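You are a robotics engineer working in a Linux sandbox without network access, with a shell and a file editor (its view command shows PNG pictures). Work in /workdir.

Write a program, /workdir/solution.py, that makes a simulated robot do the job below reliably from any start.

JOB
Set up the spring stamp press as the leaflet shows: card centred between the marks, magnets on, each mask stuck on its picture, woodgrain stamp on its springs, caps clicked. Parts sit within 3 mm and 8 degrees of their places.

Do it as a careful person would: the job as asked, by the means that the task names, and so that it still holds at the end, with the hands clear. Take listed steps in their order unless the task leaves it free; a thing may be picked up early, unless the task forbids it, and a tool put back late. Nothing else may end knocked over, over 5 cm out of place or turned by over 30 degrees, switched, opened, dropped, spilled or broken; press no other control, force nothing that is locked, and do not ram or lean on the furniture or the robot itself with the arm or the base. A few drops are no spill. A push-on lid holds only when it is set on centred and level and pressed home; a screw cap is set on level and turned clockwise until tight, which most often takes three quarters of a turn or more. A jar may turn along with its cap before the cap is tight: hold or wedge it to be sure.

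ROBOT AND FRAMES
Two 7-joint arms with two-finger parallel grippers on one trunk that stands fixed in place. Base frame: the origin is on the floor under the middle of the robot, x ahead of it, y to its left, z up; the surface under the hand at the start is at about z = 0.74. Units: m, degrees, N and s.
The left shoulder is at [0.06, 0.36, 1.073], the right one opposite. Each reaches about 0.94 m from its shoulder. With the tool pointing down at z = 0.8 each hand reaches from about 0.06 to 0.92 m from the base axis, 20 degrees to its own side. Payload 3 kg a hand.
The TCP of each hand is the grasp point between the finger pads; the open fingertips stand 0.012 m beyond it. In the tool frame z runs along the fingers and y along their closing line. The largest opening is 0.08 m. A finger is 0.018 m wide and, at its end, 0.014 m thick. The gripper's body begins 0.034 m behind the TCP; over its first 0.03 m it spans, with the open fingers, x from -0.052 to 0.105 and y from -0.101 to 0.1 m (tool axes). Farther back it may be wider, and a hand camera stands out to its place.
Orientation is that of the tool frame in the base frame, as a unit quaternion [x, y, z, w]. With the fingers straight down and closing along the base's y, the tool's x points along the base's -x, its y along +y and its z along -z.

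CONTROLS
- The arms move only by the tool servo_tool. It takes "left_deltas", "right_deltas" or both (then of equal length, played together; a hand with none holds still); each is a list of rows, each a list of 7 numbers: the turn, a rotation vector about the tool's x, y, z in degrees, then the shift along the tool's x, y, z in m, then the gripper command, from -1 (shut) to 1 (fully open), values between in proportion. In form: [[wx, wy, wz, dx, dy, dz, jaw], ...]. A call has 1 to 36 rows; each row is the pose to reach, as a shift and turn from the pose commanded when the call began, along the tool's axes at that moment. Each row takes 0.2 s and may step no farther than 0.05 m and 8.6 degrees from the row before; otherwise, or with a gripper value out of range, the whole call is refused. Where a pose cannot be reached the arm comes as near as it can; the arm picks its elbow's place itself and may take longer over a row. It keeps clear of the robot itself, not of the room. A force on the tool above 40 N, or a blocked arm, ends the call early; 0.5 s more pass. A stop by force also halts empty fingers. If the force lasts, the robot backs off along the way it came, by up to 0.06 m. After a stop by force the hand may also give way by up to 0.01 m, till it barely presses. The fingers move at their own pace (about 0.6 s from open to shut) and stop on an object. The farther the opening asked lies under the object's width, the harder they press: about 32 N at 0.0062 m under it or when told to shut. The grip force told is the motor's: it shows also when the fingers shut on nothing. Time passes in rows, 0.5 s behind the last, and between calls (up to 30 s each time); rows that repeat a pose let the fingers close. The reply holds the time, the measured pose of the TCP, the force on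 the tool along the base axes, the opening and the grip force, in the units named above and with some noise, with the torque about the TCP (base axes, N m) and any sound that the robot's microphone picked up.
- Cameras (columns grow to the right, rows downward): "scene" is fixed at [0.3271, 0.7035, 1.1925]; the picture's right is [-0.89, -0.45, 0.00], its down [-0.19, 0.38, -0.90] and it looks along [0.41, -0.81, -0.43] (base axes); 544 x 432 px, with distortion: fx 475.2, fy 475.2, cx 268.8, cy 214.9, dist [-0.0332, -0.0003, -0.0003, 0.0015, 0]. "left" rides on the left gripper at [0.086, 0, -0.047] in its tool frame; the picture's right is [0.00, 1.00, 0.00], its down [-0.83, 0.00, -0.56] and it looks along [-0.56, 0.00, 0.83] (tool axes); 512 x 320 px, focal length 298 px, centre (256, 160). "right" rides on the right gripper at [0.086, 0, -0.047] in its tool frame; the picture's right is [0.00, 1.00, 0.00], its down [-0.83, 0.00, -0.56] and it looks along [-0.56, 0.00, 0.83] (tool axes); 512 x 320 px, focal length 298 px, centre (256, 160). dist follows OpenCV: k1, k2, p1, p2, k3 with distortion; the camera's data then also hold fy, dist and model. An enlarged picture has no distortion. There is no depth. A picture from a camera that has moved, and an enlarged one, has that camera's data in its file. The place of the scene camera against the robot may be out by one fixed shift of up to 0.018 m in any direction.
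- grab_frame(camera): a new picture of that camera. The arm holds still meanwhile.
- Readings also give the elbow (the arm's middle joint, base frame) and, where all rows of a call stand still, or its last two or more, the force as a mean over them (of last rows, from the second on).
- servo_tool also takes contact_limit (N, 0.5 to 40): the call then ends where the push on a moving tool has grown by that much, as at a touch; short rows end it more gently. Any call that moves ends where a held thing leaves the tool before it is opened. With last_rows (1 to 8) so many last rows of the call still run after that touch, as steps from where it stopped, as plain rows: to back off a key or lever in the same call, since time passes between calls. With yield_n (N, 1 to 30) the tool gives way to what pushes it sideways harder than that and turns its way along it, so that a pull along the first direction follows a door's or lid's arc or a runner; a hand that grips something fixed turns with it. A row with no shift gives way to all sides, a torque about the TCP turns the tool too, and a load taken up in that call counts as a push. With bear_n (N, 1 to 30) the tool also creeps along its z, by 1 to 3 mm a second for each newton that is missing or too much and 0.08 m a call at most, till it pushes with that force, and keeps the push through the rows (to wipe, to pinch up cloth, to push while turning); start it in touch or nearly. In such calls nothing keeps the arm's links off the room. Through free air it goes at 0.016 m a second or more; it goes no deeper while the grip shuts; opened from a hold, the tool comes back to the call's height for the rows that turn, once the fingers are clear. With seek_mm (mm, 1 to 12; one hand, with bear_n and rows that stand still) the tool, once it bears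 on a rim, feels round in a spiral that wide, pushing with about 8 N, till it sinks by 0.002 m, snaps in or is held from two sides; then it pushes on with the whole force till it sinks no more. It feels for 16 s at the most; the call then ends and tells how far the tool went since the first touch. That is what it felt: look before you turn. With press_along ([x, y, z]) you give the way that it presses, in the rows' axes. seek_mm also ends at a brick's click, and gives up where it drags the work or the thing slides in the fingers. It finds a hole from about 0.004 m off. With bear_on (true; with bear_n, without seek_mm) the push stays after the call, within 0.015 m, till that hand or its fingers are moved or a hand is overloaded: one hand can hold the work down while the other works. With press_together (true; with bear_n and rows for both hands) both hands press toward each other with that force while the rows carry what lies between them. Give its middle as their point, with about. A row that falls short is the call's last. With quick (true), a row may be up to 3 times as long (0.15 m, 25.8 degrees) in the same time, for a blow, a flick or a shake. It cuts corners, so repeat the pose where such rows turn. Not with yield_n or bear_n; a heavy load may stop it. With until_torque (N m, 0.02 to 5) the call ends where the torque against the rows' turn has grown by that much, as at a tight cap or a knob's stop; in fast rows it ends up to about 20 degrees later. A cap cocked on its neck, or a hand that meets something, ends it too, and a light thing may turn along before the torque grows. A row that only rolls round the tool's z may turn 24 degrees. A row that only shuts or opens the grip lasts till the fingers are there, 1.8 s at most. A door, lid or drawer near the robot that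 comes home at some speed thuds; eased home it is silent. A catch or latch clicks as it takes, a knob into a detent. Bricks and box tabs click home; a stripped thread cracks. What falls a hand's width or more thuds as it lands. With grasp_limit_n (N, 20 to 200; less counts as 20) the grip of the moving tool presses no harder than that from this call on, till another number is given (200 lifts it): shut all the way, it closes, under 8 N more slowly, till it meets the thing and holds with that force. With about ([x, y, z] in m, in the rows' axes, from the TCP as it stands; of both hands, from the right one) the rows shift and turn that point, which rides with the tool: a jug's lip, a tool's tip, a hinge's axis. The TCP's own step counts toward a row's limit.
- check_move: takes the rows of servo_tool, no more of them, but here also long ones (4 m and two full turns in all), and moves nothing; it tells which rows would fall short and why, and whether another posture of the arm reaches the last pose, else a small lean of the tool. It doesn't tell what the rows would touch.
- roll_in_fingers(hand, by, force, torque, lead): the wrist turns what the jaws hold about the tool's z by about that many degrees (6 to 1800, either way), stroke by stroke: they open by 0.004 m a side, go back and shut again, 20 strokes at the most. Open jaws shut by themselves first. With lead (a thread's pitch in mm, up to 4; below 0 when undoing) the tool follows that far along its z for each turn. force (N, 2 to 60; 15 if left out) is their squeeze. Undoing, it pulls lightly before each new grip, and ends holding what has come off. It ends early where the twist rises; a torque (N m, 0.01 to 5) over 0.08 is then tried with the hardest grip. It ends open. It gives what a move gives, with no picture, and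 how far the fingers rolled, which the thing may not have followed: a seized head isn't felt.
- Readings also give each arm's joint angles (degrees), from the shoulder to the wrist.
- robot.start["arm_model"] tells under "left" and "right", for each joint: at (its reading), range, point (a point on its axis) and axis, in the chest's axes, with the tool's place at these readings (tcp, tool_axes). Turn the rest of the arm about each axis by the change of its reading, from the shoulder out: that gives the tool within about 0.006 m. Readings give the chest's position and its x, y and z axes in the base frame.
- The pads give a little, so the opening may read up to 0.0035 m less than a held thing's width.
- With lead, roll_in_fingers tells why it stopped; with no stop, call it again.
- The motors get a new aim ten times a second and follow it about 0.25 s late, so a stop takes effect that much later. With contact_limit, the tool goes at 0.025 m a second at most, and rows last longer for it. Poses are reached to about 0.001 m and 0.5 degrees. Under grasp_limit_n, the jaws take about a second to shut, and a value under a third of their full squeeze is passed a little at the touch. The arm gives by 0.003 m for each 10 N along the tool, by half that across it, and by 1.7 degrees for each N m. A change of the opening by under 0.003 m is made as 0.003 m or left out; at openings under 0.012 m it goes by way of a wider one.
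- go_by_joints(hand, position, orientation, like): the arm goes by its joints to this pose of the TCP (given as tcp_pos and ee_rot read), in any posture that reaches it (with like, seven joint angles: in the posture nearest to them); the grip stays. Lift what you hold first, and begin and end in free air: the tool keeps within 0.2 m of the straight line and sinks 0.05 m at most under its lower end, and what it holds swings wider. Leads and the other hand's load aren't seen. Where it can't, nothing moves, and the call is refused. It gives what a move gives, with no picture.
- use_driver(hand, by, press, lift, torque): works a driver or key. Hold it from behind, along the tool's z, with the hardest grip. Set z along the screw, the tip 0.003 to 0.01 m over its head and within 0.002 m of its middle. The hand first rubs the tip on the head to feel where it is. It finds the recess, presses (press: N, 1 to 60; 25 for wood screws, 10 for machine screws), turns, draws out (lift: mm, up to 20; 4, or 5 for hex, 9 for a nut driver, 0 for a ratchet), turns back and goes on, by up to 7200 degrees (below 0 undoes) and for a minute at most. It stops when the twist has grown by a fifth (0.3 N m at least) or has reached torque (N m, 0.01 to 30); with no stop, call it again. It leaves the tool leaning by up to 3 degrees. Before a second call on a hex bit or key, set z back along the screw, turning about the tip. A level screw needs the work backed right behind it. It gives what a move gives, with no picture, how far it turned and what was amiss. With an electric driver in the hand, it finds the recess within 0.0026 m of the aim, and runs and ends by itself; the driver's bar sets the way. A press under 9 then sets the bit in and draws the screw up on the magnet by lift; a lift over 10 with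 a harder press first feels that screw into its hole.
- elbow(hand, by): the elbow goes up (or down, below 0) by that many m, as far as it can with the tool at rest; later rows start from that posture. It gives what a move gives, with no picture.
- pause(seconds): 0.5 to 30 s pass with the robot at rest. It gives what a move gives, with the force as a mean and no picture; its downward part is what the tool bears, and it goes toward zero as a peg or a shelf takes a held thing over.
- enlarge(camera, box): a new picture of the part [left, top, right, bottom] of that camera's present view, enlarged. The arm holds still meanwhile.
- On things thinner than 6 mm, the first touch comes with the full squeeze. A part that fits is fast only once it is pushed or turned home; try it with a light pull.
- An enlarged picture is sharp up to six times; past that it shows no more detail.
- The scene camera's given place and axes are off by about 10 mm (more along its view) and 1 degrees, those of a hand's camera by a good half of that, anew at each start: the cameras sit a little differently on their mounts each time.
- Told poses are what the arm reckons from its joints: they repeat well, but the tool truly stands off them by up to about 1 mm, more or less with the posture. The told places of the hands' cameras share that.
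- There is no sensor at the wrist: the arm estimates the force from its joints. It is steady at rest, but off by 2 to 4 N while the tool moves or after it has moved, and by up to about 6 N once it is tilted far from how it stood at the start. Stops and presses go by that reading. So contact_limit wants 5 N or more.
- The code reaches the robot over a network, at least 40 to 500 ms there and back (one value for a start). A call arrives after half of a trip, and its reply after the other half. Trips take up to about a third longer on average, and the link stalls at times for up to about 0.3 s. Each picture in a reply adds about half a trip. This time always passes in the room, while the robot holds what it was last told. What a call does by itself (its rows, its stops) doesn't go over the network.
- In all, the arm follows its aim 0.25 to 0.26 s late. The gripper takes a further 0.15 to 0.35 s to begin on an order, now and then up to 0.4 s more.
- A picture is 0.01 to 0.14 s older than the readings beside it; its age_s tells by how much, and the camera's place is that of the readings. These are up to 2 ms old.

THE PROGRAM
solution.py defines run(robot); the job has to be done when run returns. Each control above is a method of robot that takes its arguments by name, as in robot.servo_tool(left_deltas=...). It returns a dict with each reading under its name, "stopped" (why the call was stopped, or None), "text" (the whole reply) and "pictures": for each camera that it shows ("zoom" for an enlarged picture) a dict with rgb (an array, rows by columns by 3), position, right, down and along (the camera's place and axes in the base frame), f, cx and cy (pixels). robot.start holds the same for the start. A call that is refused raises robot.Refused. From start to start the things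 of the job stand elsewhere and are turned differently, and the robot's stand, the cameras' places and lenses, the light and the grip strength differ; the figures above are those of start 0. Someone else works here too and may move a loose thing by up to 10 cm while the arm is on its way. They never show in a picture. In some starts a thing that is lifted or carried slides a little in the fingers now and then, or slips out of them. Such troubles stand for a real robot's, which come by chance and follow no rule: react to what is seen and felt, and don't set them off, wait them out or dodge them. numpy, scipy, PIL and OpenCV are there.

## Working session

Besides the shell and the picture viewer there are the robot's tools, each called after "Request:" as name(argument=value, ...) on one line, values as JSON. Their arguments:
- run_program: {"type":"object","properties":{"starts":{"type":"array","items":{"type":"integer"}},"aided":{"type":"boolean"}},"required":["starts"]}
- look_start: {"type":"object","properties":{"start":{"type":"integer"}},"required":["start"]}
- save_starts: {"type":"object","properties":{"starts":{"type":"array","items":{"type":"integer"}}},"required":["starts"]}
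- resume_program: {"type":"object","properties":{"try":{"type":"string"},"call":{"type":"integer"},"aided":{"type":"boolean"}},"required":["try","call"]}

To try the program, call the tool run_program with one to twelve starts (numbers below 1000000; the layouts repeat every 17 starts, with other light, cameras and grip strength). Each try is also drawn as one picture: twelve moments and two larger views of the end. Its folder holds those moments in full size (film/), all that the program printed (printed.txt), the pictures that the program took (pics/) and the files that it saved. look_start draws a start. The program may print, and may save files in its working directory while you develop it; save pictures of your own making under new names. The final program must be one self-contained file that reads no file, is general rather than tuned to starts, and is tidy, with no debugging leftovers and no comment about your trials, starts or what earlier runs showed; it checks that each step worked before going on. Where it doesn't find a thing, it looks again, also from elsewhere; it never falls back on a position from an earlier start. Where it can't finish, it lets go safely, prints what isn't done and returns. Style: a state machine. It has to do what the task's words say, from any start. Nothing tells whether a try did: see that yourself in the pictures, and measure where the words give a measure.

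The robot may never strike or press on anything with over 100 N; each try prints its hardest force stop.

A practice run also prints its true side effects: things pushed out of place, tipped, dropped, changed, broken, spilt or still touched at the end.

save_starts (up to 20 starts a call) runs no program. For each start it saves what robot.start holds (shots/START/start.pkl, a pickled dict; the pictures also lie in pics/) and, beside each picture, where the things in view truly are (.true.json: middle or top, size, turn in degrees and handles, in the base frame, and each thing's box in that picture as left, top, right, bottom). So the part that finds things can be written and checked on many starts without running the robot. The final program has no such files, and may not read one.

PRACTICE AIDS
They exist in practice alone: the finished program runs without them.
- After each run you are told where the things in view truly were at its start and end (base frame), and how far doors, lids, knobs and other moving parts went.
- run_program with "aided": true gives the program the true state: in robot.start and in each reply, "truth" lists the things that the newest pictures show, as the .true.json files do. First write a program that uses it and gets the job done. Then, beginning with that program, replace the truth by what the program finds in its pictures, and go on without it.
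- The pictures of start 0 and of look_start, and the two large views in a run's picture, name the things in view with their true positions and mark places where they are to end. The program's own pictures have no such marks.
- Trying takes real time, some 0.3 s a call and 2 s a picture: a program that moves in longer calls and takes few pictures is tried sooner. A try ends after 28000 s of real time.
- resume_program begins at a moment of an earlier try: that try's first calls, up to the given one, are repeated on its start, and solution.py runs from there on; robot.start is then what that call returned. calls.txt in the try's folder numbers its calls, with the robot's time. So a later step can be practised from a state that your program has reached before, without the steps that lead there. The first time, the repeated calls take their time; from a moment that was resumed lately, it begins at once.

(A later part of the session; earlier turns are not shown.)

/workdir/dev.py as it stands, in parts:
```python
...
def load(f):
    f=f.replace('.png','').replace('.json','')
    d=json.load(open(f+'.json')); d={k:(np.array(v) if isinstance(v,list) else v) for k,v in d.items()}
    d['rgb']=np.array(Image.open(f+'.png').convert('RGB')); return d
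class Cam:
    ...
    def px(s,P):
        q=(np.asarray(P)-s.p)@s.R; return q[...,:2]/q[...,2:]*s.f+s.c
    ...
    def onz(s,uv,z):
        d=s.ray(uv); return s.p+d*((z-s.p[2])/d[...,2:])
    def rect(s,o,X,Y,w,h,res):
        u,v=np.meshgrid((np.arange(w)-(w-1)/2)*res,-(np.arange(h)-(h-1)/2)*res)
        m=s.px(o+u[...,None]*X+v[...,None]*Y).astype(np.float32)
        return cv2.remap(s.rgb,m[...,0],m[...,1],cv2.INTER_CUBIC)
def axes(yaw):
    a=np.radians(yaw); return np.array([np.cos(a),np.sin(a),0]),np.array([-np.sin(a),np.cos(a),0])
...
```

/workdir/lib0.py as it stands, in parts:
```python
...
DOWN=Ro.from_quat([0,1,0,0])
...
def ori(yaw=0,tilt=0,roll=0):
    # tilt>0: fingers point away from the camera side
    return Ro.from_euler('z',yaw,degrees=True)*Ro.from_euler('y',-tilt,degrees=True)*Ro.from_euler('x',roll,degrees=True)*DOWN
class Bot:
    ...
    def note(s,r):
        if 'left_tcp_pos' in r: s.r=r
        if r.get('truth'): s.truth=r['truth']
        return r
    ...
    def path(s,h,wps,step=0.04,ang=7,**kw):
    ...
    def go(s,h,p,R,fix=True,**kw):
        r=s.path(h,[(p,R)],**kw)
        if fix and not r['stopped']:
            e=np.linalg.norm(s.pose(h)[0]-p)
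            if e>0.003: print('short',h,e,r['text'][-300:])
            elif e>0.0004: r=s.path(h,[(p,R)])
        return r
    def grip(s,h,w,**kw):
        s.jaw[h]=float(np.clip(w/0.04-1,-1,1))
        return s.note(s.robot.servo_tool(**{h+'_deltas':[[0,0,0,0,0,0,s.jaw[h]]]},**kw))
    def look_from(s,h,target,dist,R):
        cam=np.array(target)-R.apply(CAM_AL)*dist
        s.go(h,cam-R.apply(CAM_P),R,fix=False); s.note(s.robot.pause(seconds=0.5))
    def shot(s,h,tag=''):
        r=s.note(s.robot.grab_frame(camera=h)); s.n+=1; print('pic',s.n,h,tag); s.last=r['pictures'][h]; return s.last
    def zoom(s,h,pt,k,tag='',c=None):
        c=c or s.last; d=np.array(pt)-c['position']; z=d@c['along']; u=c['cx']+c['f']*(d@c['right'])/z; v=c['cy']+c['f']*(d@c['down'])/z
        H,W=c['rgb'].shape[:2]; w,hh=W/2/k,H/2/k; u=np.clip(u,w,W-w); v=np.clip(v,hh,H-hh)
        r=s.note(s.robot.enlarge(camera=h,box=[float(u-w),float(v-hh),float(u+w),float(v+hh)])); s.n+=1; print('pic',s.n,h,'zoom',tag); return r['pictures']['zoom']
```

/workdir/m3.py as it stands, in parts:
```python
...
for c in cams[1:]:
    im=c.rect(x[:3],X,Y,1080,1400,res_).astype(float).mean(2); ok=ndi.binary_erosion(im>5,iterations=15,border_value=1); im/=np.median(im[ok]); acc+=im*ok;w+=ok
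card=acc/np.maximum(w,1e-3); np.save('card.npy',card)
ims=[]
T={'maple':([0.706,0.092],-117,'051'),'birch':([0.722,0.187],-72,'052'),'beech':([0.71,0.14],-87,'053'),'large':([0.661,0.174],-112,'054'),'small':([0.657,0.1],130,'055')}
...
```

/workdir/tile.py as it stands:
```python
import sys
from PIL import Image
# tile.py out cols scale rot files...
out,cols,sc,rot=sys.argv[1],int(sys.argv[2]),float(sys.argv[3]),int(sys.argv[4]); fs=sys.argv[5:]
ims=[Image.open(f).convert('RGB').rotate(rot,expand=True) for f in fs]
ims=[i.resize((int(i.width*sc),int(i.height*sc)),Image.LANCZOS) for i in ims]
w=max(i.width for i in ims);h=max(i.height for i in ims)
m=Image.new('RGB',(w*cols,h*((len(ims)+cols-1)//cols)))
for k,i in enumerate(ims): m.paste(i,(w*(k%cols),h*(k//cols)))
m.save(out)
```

View /workdir/v/a.png

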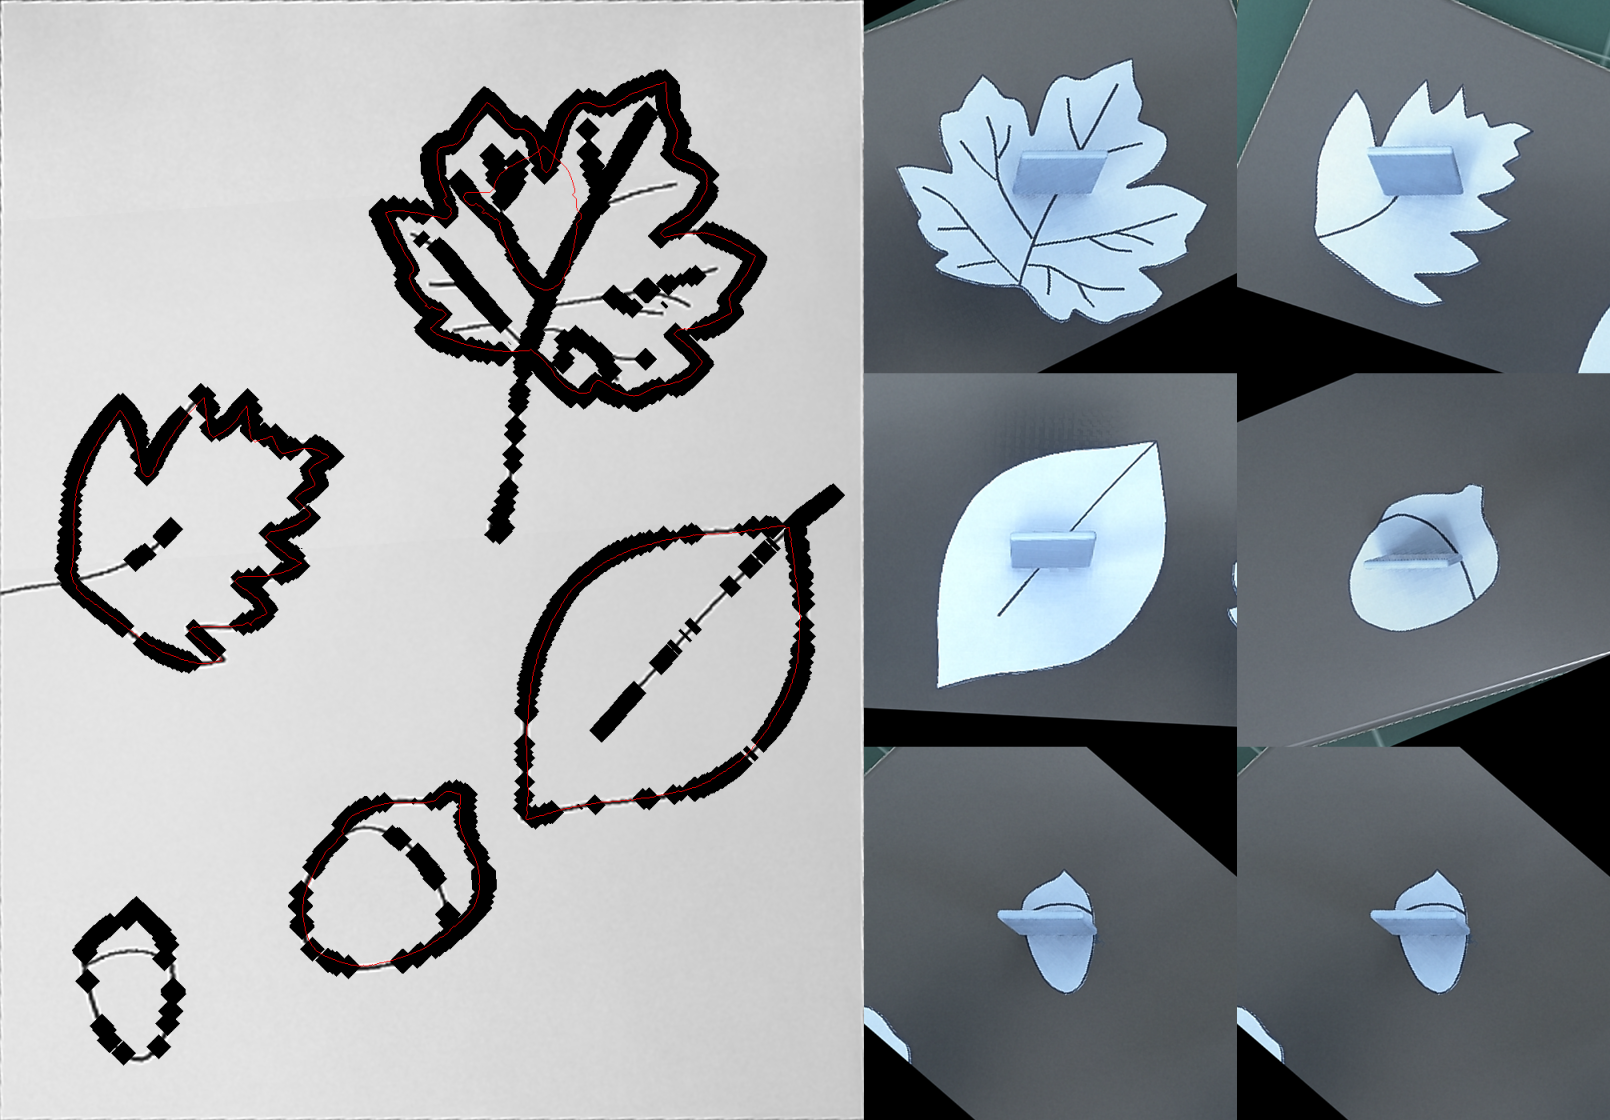

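```bash
cd /workdir && sed -i 's/ok=ndi.binary_erosion(im>5,iterations=15,border_value=1)/ok=ndi.binary_erosion(ndi.binary_fill_holes(ndi.binary_closing(np.pad(im>5,10,mode="edge"),iterations=6)[10:-10,10:-10]),iterations=15,border_value=1)/' m3.py && cat >> m3.py <<'E'
# outlines from the print
lines=ndi.gaussian_filter(card,1)<.6
lines[:8]=lines[-8:]=0; lines[:,:8]=lines[:,-8:]=0
fill=ndi.binary_fill_holes(lines)
dist=ndi.distance_transform_edt(fill)
core=ndi.binary_opening(fill,iterations=1)
OUT={}
seeds={'maple':(17,40),'birch':(-29,4.5),'beech':(29,-13),'large':(-5,-40),'small':(-37.7,-53)}
vis=np.dstack([np.clip(card*220,0,255).astype(np.uint8)]*3).copy(); ims=[]
for n,(sx,sy) in seeds.items():
    b=dist>3.2; lab,_=ndi.label(b); b=lab==lab[int(699.5-sy*10),int(539.5+sx*10)]
    b=ndi.binary_dilation(b,iterations=1)
    cs=cv2.findContours(b.astype(np.uint8),cv2.RETR_EXTERNAL,cv2.CHAIN_APPROX_NONE)[0][0]
    ap=cv2.approxPolyDP(cs,2.2,True)[:,0]; cv2.polylines(vis,[ap],True,(255,0,0),1)
    poly=np.c_[ap[:,0]-539.5,699.5-ap[:,1]]*.1; OUT[n]=poly
    cy,cx=ndi.center_of_mass(b); print(n,len(poly),'centroid',(cx-539.5)*.1,(699.5-cy)*.1,'bbox c',(poly.max(0)+poly.min(0))/2,np.ptp(poly,axis=0),'area',b.sum()*.01)
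pickle.dump(OUT,open('outl.pkl','wb'))
# masks: fit outline, then show the vertical plane through the tab
Z=np.array([0,0,1.])
for n,(p,yaw,f) in T.items():
    c=D[n]['c']; poly=OUT[n]; ctr=np.array(seeds[n]); best=None
    tm=np.zeros((501,501),np.uint8); cv2.fillPoly(tm,[np.round(np.c_[250+(poly[:,0]-ctr[0])*10,250-(poly[:,1]-ctr[1])*10]).astype(np.int32)],1)
    for dy in np.arange(-3,3.1,.5):
        X,Y=axes(yaw+dy); im=c.rect(np.r_[p,.7477],X,Y,561,561,res_)
        b=np.clip((im[...,2].astype(np.float32)-150)/50,0,1); s=cv2.matchTemplate(b,tm.astype(np.float32),cv2.TM_CCORR); k=np.unravel_index(s.argmax(),s.shape)
        if best is None or s.max()>best[0]: best=(s.max(),dy,k)
    s,dy,k=best; X,Y=axes(yaw+dy); o=np.r_[p,.7477]+X*(k[1]-30)*1e-4-Y*(k[0]-30)*1e-4
    print(n,dy,k,o)
    im=c.rect(o,X,Y,400,400,.00006).copy(); cc=Cam.__new__(Cam)
    for z,col in ((0,(0,160,0)),(.0165,(255,0,0))):
        q=np.array([o+X*a*.006+Y*b_*.001+Z*z for a,b_ in ((1,1),(1,-1),(-1,-1),(-1,1))]); q=c.onz(c.px(q),.7477)-o
        cv2.polylines(im,[np.round(np.c_[199.5+q@X/.00006,199.5-q@Y/.00006]).astype(np.int32)],True,col,1)
    ims.append(im)
Image.fromarray(np.hstack([cv2.resize(vis,(617,800),interpolation=cv2.INTER_AREA),np.vstack([np.hstack(ims[:3]),np.hstack(ims[3:]+ims[4:])])])).save('v/a.png')
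E
python3 m3.py | tail -10
```

```text
maple 71 centroid 17.593497177189626 39.106882650506726 bbox c [17.   39.95] [46.9 39.8] area 1158.42
birch 50 centroid -30.902817799681113 4.291868386722718 bbox c [-29.05   4.  ] [33.2 33.9] area 689.9
beech 20 centroid 29.004984571201614 -13.576026295153419 bbox c [ 29.  -13.9] [35.1 36.9] area 981.9300000000001
large 23 centroid -4.815712390554523 -40.47005306447334 bbox c [ -4.95 -39.95] [23.  22.2] area 376.90000000000003
small 17 centroid -37.60407151246249 -53.01104658749837 bbox c [-37.95 -53.  ] [11.2 18.9] area 153.26
maple 0.0 (np.int64(38), np.int64(31)) [0.7052 0.0923 0.7477]
birch 0.5 (np.int64(37), np.int64(31)) [0.7214 0.1867 0.7477]
beech -0.5 (np.int64(30), np.int64(29)) [0.71   0.1401 0.7477]
large 0.0 (np.int64(28), np.int64(29)) [0.6612 0.174  0.7477]
small 2.0 (np.int64(25), np.int64(39)) [0.656  0.1003 0.7477]
```

View /workdir/v/a.png

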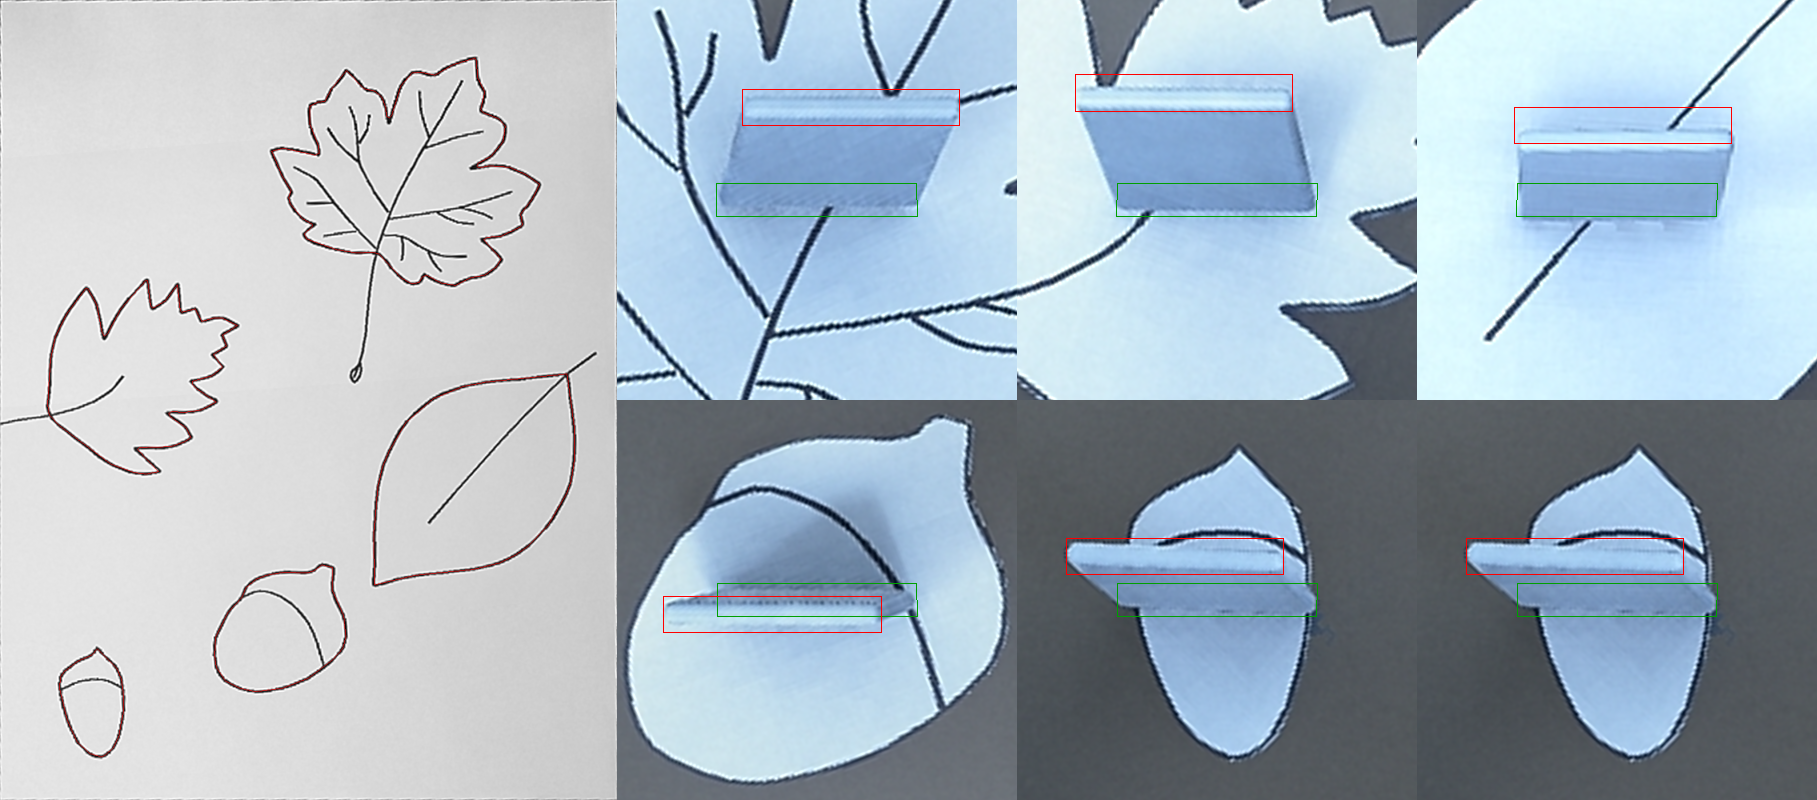

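```bash
cd /workdir && cat > m4.py <<'E'
from dev import *
p=load('runs/004_start6/pics/011_zoom'); im=cv2.resize(p['rgb'][::-1,::-1],None,fx=4,fy=4,interpolation=cv2.INTER_CUBIC).astype(float)
g=im.mean(2); lab,_=ndi.label(ndi.binary_fill_holes(g<80)); b=lab==lab[660,1020]
cs=cv2.findContours(b.astype(np.uint8),cv2.RETR_EXTERNAL,cv2.CHAIN_APPROX_NONE)[0][0][:,0].astype(float)
x0,y0=cs.min(0);x1,y1=cs.max(0)
def line(sel):
    q=cs[sel]; vx,vy,a,b=cv2.fitLine(q.astype(np.float32),cv2.DIST_HUBER,0,.01,.01).ravel(); return np.cross([a,b,1],[a+vx,b+vy,1])
mx=(cs[:,0]>x0+50)&(cs[:,0]<x1-50); my=(cs[:,1]>y0+50)&(cs[:,1]<y1-50)
Lt,Lb,Ll,Lr=line(mx&(cs[:,1]<y0+50)),line(mx&(cs[:,1]>y1-50)),line(my&(cs[:,0]<x0+50)),line(my&(cs[:,0]>x1-50))
C=np.array([np.cross(a,b)[:2]/np.cross(a,b)[2] for a,b in ((Lt,Ll),(Lt,Lr),(Lb,Lr),(Lb,Ll))],np.float32)
H=cv2.getPerspectiveTransform(C,np.float32([[-85,118],[85,118],[85,-118],[-85,-118]]))
for nm,m in (('red',(im[...,0]>2*im[...,1])&(im[...,0]>70)),('yel',(im[...,1]>2*im[...,2])&(im[...,0]>80))):
    lab,n=ndi.label(m)
    for i in range(1,n+1):
        if (lab==i).sum()>500: y,x=ndi.center_of_mass(lab==i); print(nm,cv2.perspectiveTransform(np.float32([[[x,y]]]),H).ravel())
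E
python3 m4.py
```

```text
red [-41.6644  54.6846]
red [ 41.8522 -54.9581]
yel [ 0.1101 99.5901]
yel [-76.3204   1.6745]
yel [  0.1497 -99.837 ]
```

```bash
cd /workdir && cat > e2.py <<'E'
def run(robot):
    b=Bot(robot)
    def rep(t,h,r):
        print(t,r['clock'],r[h+'_tcp_pos'],'F',r[h+'_ft_force'],r.get(h+'_mean force'),'op',r[h+'_opening'],r[h+'_grip_force'],r['stopped'],[k for k in r if k not in robot.start and 'mean' not in k and 'allow' not in k])
    b.go('right',[0.45,-0.35,1.05],DOWN)
    b.go('left',[0.5,0.17,1.0],DOWN)
    b.look_from('right',[0.5,0.17,1.03],.36,ori(90,56)); b.shot('right','y0')
    b.zoom('right',[0.5,0.17,1.0],4)
    b.go('left',[0.5,0.17,1.0],ori(90)); b.shot('right','y90')
    b.zoom('right',[0.5,0.17,1.0],3)
    b.grip('left',0); b.zoom('right',[0.5,0.17,1.0],5); b.shot('left','shut')
    b.go('right',[0.4,-0.45,1.05],DOWN)
    h='left'
    b.go(h,[0.565,-0.064,0.9],DOWN); r=b.go(h,[0.565,-0.064,0.775],DOWN); rep('above',h,r)
    r=robot.pause(seconds=1); rep('pause',h,r)
    for k in range(14):
        r=b.note(robot.servo_tool(left_deltas=[[0,0,0,0,0,.001,-1]]*3)); rep('step',h,r)
        if r['left_ft_force'][2]>12: break
    r=b.go(h,[0.565,-0.064,0.78],DOWN); rep('up',h,r)
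    r=b.path(h,[([0.565,-0.064,0.76],DOWN)],step=.002,contact_limit=5); rep('touch',h,r); print(r['text'][:300])
    r=b.note(robot.pause(seconds=1)); rep('pause',h,r)
    r=b.note(robot.servo_tool(left_deltas=[[0,0,0,0,0,0,-1]]*3)); rep('zero',h,r)
    b.go(h,[0.565,-0.064,0.85],DOWN)
    b.go(h,[0.565,0.055,0.85],DOWN); b.go(h,[0.565,0.055,0.756],DOWN)
    r=b.path(h,[([0.565,0.025,0.756],DOWN)],step=.002,contact_limit=15); rep('push',h,r)
    b.go(h,[0.565,0.055,0.756],DOWN); b.go(h,[0.5,0.1,0.95],DOWN)
E
cat lib0.py e2.py > solution.py
```

```text
(no output)
```

Request:
run_program(starts=[6], aided=true)

```text
start 6: the program ran to its end; ended at 64 s after 47 calls; force stops 0; side effects: none; picture: runs/006_start6/film.png
truly, at the start (base frame, m): spring stamp press middle [0.566, -0.064, 0.773], turned -84.0 degrees; stamped card panel middle [0.522, 0.169, 0.764], turned -94.0 degrees; blue maple mask middle [0.706, 0.092, 0.756], turned -117.0 degrees; blue birch mask middle [0.722, 0.187, 0.756], turned -72.0 degrees; blue beech mask middle [0.71, 0.14, 0.756], turned -87.0 degrees; blue large acorn mask middle [0.661, 0.174, 0.756], turned -112.0 degrees; blue small acorn mask middle [0.657, 0.1, 0.755], turned 130.0 degrees; woodgrain stamp bar middle [0.448, -0.3, 0.762], turned 7.0 degrees; coil spring middle [0.629, -0.338, 0.764], turned 71.0 degrees; red knob magnet middle [0.506, -0.327, 0.758], turned -89.0 degrees; coil spring middle [0.617, -0.378, 0.764], turned -89.0 degrees; red knob magnet middle [0.507, -0.381, 0.758], turned -89.0 degrees; yellow post cap middle [0.561, -0.325, 0.757], turned -89.0 degrees; yellow post cap middle [0.578, -0.38, 0.757], turned 168.0 degrees; stamp rest middle [0.574, -0.227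, 0.75], turned -89.0 degrees; green beech leaf cut-out middle [0.675, 0.292, 0.787], turned -90.0 degrees
truly, at the end (base frame, m): spring stamp press middle [0.566, -0.066, 0.773], turned -84.0 degrees; stamped card panel middle [0.522, 0.169, 0.764], turned -94.0 degrees; blue maple mask middle [0.706, 0.092, 0.756], turned -117.0 degrees; blue birch mask middle [0.722, 0.187, 0.756], turned -72.0 degrees; blue beech mask middle [0.71, 0.14, 0.756], turned -87.0 degrees; blue large acorn mask middle [0.661, 0.174, 0.756], turned -112.0 degrees; blue small acorn mask middle [0.657, 0.1, 0.755], turned 130.0 degrees; woodgrain stamp bar middle [0.448, -0.3, 0.762], turned 7.0 degrees; coil spring middle [0.629, -0.338, 0.764], turned 71.0 degrees; red knob magnet middle [0.506, -0.327, 0.758], turned -89.0 degrees; coil spring middle [0.617, -0.378, 0.764], turned -89.0 degrees; red knob magnet middle [0.507, -0.381, 0.758], turned -89.0 degrees; yellow post cap middle [0.561, -0.325, 0.757], turned -89.0 degrees; yellow post cap middle [0.578, -0.38, 0.757], turned 168.0 degrees; black mask tile middle [0.689, 0.138, 0.743], turned -97.0 degrees; acorn cut-out middle [0.605, 0.292, 0.769], turned -90.0 degrees
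3] F [-0.5, 1.6, 0.1] [-0.38, 1.44, 0.0] op 0.0 27.6 None []
step 37.5 [0.5651, -0.0642, 0.7685] F [0.1, 1.9, 0.5] [-0.01, 1.83, 0.56] op 0.0 27.9 None []
step 38.8 [0.5652, -0.0642, 0.7685] F [-0.2, 2.2, 2.3] [-0.43, 2.24, 2.42] op 0.0 27.5 None []
step 40.0 [0.5652, -0.0642, 0.7685] F [-1.0, 3.1, 4.5] [-1.13, 2.9, 4.57] op 0.0 28.3 None []
step 41.3 [0.5652, -0.0643, 0.7685] F [-2.1, 3.6, 6.8] [-1.87, 3.6, 6.72] op 0.0 28.1 None []
step 42.6 [0.5652, -0.0643, 0.7685] F [-2.6, 4.2, 9.0] [-2.59, 4.31, 8.86] op 0.0 28.1 None []
step 43.9 [0.5652, -0.0643, 0.7685] F [-3.4, 5.2, 11.0] [-3.31, 4.96, 10.95] op 0.0 28.5 None []
step 45.2 [0.5652, -0.0643, 0.7685] F [-4.1, 5.8, 13.2] [-4.03, 5.68, 13.07] op 0.0 28.2 None []
short left 0.007046275611981125 _grip_force: 0.1
right_joint angles: [-9.4, -34.2, -5.2, 154.4, -3.2, 59.8, -12.2]
right_elbow: [-0.049, -0.349, 1.381]
left joints allow a turn about the tool's z of: [280.0, -110.0]
chest position: [-0.0001, -0.0, 1.073]
chest axes: [[1.0, 0.0, -0.0001], [0.0, 1.0, 0.0001], [0.0001, -0.0001, 1.0]]
up 46.0 [0.5643, -0.0636, 0.773] F [-0.6, 1.8, -1.1] None op 0.0 28.3 None []
STOP stopped in row 5 (left hand): the force on the tool changed by as much as was asked; the commanded pose now lies on the row's line, as far along as the tool got
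touch 47.7 [0.5647, -0.0635, 0.7686] F [-0.3, 1.0, -0.1] None op 0.0 27.9 stopped in row 5 (left hand): the force on the tool changed by as much as was asked; the commanded pose now lies on the row's line, as far along as the tool got ['stopped in row 5 (left hand)']
clock: 47.7
left_tcp_pos: [0.5647, -0.0635, 0.7686]
left_ee_rot: [-0.001, 1.0, 0.001, 0.0]
left_ft_force: [-0.3, 1.0, -0.1]
left_wrist_torque: [-0.17, -0.04, 0.11]
left_opening: 0.0
left_grip_force: 27.9
left_joint angles: [23.5, 46.6, 17.7, 99.2, -21.3, 37.7, 53.1]
left_elbow: [0.31, 0.224, 1.2331]
pause 49.4 [0.5647, -0.0636, 0.7686] F [-0.2, 0.8, 0.1] [-0.34, 0.96, 0.02] op 0.0 27.9 None []
zero 50.7 [0.5647, -0.0636, 0.7686] F [-0.6, 0.9, -0.1] [-0.26, 0.91, -0.05] op 0.0 28.1 None []
STOP stopped in row 15 (left hand): the force on the tool changed by as much as was asked; the commanded pose now lies on the row's line, as far along as the tool got
push 59.9 [0.5657, 0.0351, 0.7563] F [-0.8, 0.5, 1.1] None op 0.0 27.9 stopped in row 15 (left hand): the force on the tool changed by as much as was asked; the commanded pose now lies on the row's line, as far along as the tool got ['stopped in row 15 (left hand)']
```

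```bash
cd /workdir && d=$(ls -d runs/*|tail -1); ls $d/pics | grep png| tr '\n' ' '; python3 tile.py v/a.png 3 1.2 180 $(ls $d/pics/*.png | grep -v /000_)
```

```text
000_left.png 000_right.png 000_scene.png 007_right.png 008_zoom.png 011_right.png 012_zoom.png 014_zoom.png 015_left.png 
```

View /workdir/v/a.png

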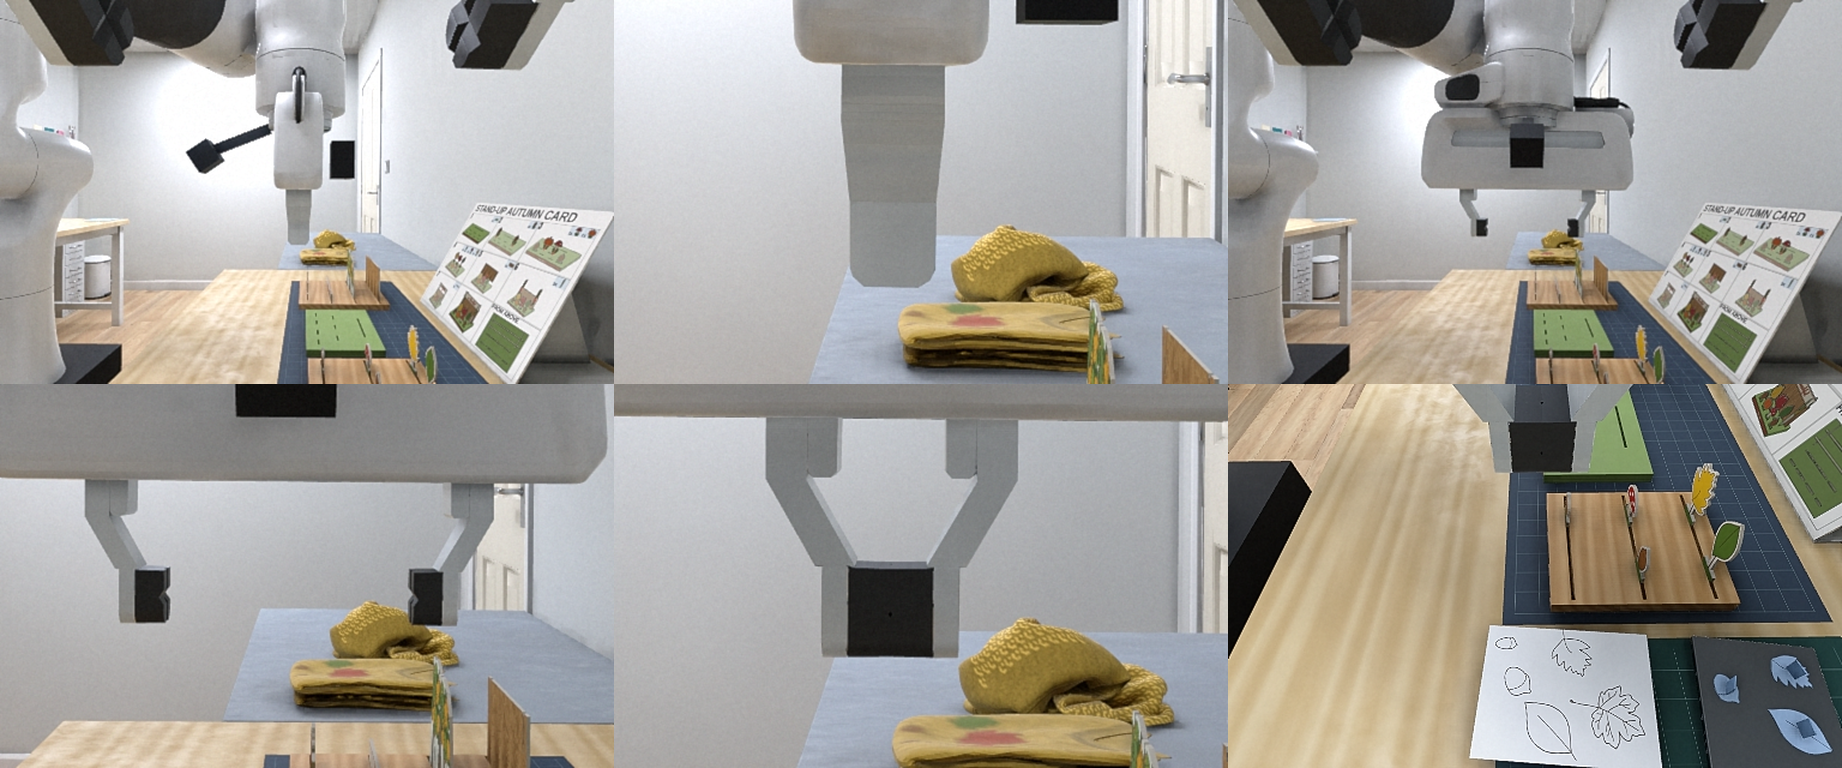

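```bash
cd /workdir && cat > m5.py <<'E'
from dev import *
P='runs/006_start6/pics/'; cal=pickle.load(open('cal6.pkl','rb')); m=cal['right'][6:]
def grid(im,res,step,o):
    im=im.copy(); h,w=im.shape[:2]
    for k in range(-30,31):
        x=int(round((w-1)/2+k*step/res)); y=int(round((h-1)/2+o/res+k*step/res)); c=(255,0,0) if k==0 else (255,0,255)
        ov=im.copy(); cv2.line(ov,(x,0),(x,h),c,1); cv2.line(ov,(0,y),(w,y),c,1); im=cv2.addWeighted(im,.65,ov,.35,0)
    return im
X=np.array([1.,0,0]);Z=np.array([0,0,1.]);T=np.array([.5,.17,1.0])
a=grid(Cam(load(P+'007_right'),m).rect(T+Z*.06,X,Z,600,500,.0004),.0004,.01,.06)
b=grid(Cam(load(P+'011_right'),m).rect(T+Z*.06-[0,.018,0],X,Z,600,500,.0004),.0004,.01,.06)
c=grid(Cam(load(P+'008_zoom'),m).rect(T+Z*.015-[0,.054,0],X,Z,400,500,.00012),.00012,.005,.015)
d=grid(Cam(load(P+'014_zoom'),m).rect(T+Z*.015-[0,.009,0],X,Z,500,500,.00012),.00012,.005,.015)
e=grid(Cam(load(P+'012_zoom'),m).rect(T+Z*.015+X*.045-[0,.009,0],X,Z,300,500,.00012),.00012,.005,.015)
Image.fromarray(np.vstack([np.hstack([a,b]),np.hstack([c,d,e])])).save('v/a.png')
E
python3 m5.py; head -12 runs/006_start6/printed.txt | cut -c1-200
```

```text
pic 1 right y0
pic 2 right zoom 
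pic 3 right y90
pic 4 right zoom 
pic 5 right zoom 
pic 6 left shut
above 26.8 [0.5647, -0.0641, 0.7744] F [-0.2, 0.7, -0.6] None op 0.0 27.9 None []
pause 28.5 [0.5648, -0.064, 0.7744] F [-0.4, 0.7, -0.5] [-0.42, 0.64, -0.54] op 0.0 27.4 None []
step 29.8 [0.5648, -0.064, 0.7744] F [-0.4, 0.6, -0.6] [-0.45, 0.68, -0.54] op 0.0 28.2 None []
step 31.1 [0.5647, -0.0642, 0.7731] F [-0.2, 0.5, 0.0] [-0.2, 0.56, -0.08] op 0.0 27.6 None []
step 32.4 [0.5649, -0.0642, 0.7722] F [0.2, 0.5, 0.3] [0.14, 0.53, 0.19] op 0.0 28.1 None []
step 33.6 [0.5646, -0.0642, 0.7712] F [0.2, 0.7, 0.6] [0.21, 0.81, 0.52] op 0.0 27.7 None []
```

View /workdir/v/a.png

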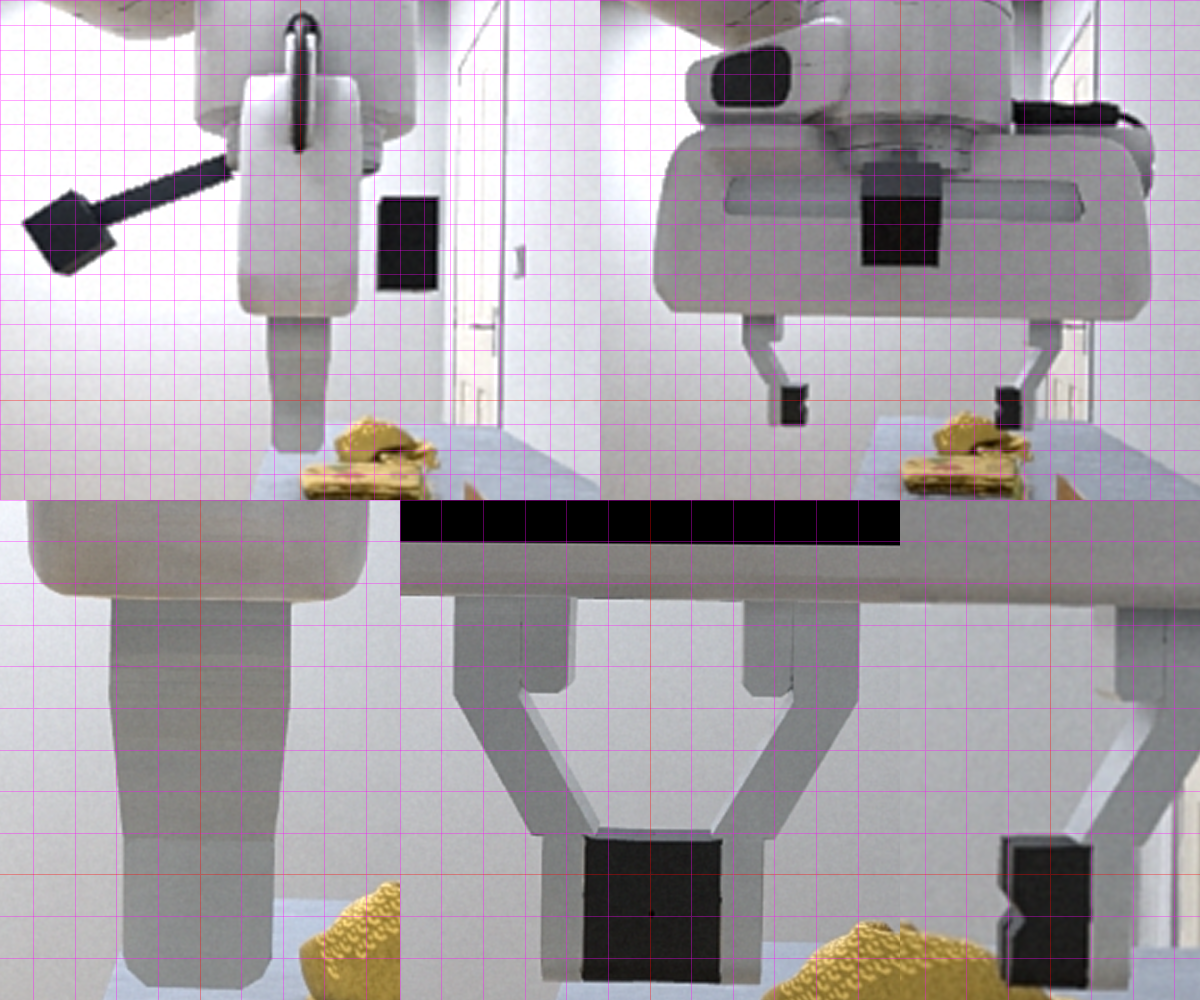

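```bash
cd /workdir && sed -n 17,36p runs/005_start6/calls.txt | tr '\n' ';'; python3 - <<'E'
from dev import *
for f in ['020_left','026_left','030_left','033_left']:
    p=load('runs/005_start6/pics/'+f); print(f,p['position'],p['right'],p['along'])
E
```

```text
17 16.8 s grab_frame;18 17.0 s enlarge;19 17.3 s enlarge;20 22.1 s servo_tool;21 23.3 s pause;22 23.5 s grab_frame;23 26.2 s servo_tool;24 27.3 s pause;25 27.5 s grab_frame;26 29.9 s servo_tool;27 31.1 s pause;28 31.3 s grab_frame;29 34.2 s servo_tool;30 35.4 s pause;31 35.6 s grab_frame;32 37.4 s servo_tool;33 38.2 s servo_tool;34 40.1 s servo_tool;35 41.2 s pause;36 41.4 s grab_frame;020_left [0.5149 0.073  1.0173] [ 0.9386  0.3451 -0.0004] [ 0.1653 -0.4503 -0.8775]
026_left [ 0.524  -0.1794  1.0293] [-0.9404  0.3399 -0.0031] [ 0.1418  0.3838 -0.9125]
030_left [ 0.6    -0.1386  1.0421] [-0.8537 -0.5204 -0.0189] [-0.1353  0.2567 -0.957 ]
033_left [ 0.5592 -0.0822  1.0147] [-0.9395  0.3428 -0.0008] [ 0.0265  0.07   -0.9972]
```

View /workdir/runs/005_start6/film.png

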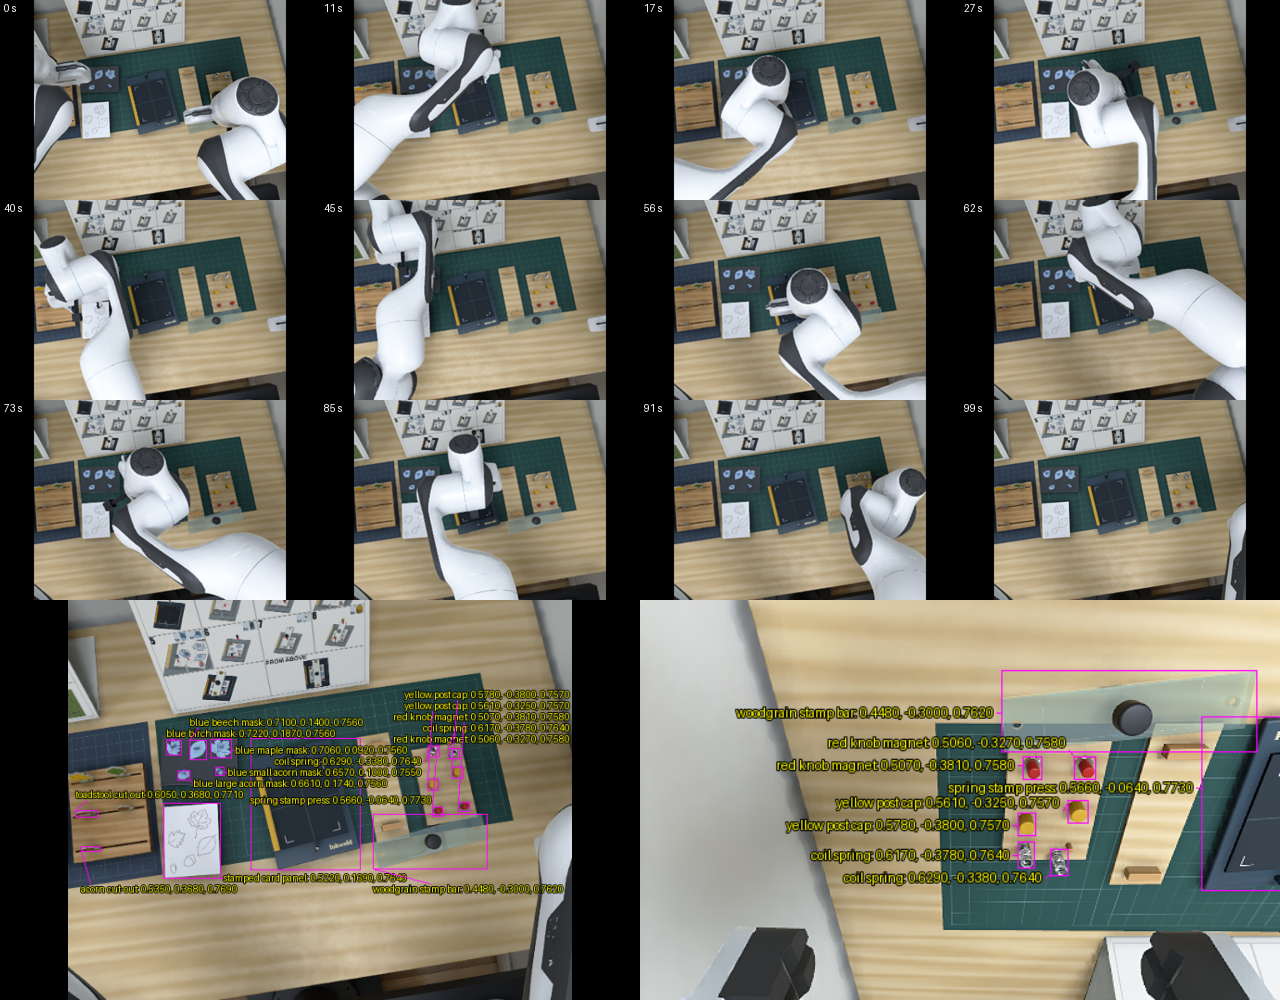

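```bash
cd /workdir && cat > e3.py <<'E'
Z=np.array([0,0,1.])
def axes(yaw):
    a=np.radians(yaw); return np.array([np.cos(a),np.sin(a),0]),np.array([-np.sin(a),np.cos(a),0])
def pitch(X,Y,th):
    t=np.radians(th); z=Y*np.cos(t)-Z*np.sin(t); x=-X
    return Ro.from_matrix(np.c_[x,np.cross(z,x),z])
def run(robot):
    b=Bot(robot); h='left'
    def rep(t,r=None):
        r=r or b.r
        print(t,r['clock'],r[h+'_tcp_pos'],'F',r[h+'_ft_force'],'op',r[h+'_opening'],r[h+'_grip_force'],r['stopped'] or '',r[h+'_joint angles'],[(k,r[k]) for k in r if k not in robot.start and 'mean' not in k and 'allow' not in k])
    def film(pt,k=2):
        b.zoom('right',pt,k); print('   ',[(t['name'],t['centre'],t['yaw'],t['tilt']) for t in b.truth if 'card' in t['name']])
    C=np.array([.5221,.1684,.7643]); X,Y=axes(-94.4)
    b.look_from('right',[0.5,0.13,0.79],.36,ori(90,35)); b.shot('right')
    E=C+X*.04-Y*.07; th=57; d=.012
    def tcp(edge,R,w): return edge-R.apply([0,-w/2,.0125-d])
    R=pitch(X,Y,th); print(R.apply([0,1,0]))
    P=tcp(E,R,d*np.tan(np.radians(th)))
    b.go(h,P+[0,0,.15],R); b.grip(h,.03); b.go(h,P-R.apply([0,0,.035]),R); rep('pre')
    b.go(h,P,R,step=.008); rep('at'); film(E,4)
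    b.grip(h,0); rep('shut'); film(E,4)
    piv=E+Y*.117
    for be0,be1 in ((0,10),(10,20),(20,30)):
        w=[]
        for be in np.linspace(be0,be1,6)[1:]:
            t=57-27*be/30; R=pitch(X,Y,t); e=piv+.117*(-Y*np.cos(np.radians(be))+Z*np.sin(np.radians(be)))
            w.append((tcp(e,R,d*np.tan(np.radians(t-be))),R))
        b.path(h,w); rep('arc'); film(E+Y*.05+Z*.02,2)
    p,R=w[-1]; b.go(h,p+Z*.06,R,step=.015); rep('up'); film(E+Y*.05+Z*.06,2)
    C=np.array([.5653,-.0642,.756]); X,Y=axes(-84.5); foot=C+X*.04+Y*.07
    R=pitch(X,Y,45); P=foot-R.apply([0,0,.14+.0125-d])
    b.look_from('right',[0.55,-0.08,0.79],.36,ori(90,35)); b.shot('right')
    b.go(h,P+Z*.08,R,step=.02); b.go(h,P-Z*.001,R,step=.01); rep('foot'); film(C+Z*.04,1.5)
    b.grip(h,.03); rep('open'); film(C+Z*.04,1.5)
    b0=45-np.degrees(.015/.14)
    for be0,be1 in ((b0,20),(20,6.5)):
        w=[]
        for be in np.linspace(be0,be1,9)[1:]:
            t=np.interp(be,[6.5,b0],[63,45]); R=pitch(X,Y,t); e=foot+.14*(-Y*np.cos(np.radians(be))+Z*np.sin(np.radians(be)))
            w.append((tcp(e,R,.03),R))
        b.path(h,w); rep('down'); film(C+Z*.02-Y*.03,2)
    p,R=w[-1]; b.path(h,[(p-Y*.012+Z*.002,R)],step=.002); rep('back'); film(C+Z*.02-Y*.03,2)
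    b.go(h,p-Y*.012+Z*.1,R); film(C,2)
E
cat lib0.py e3.py > solution.py
```

```text
(no output)
```

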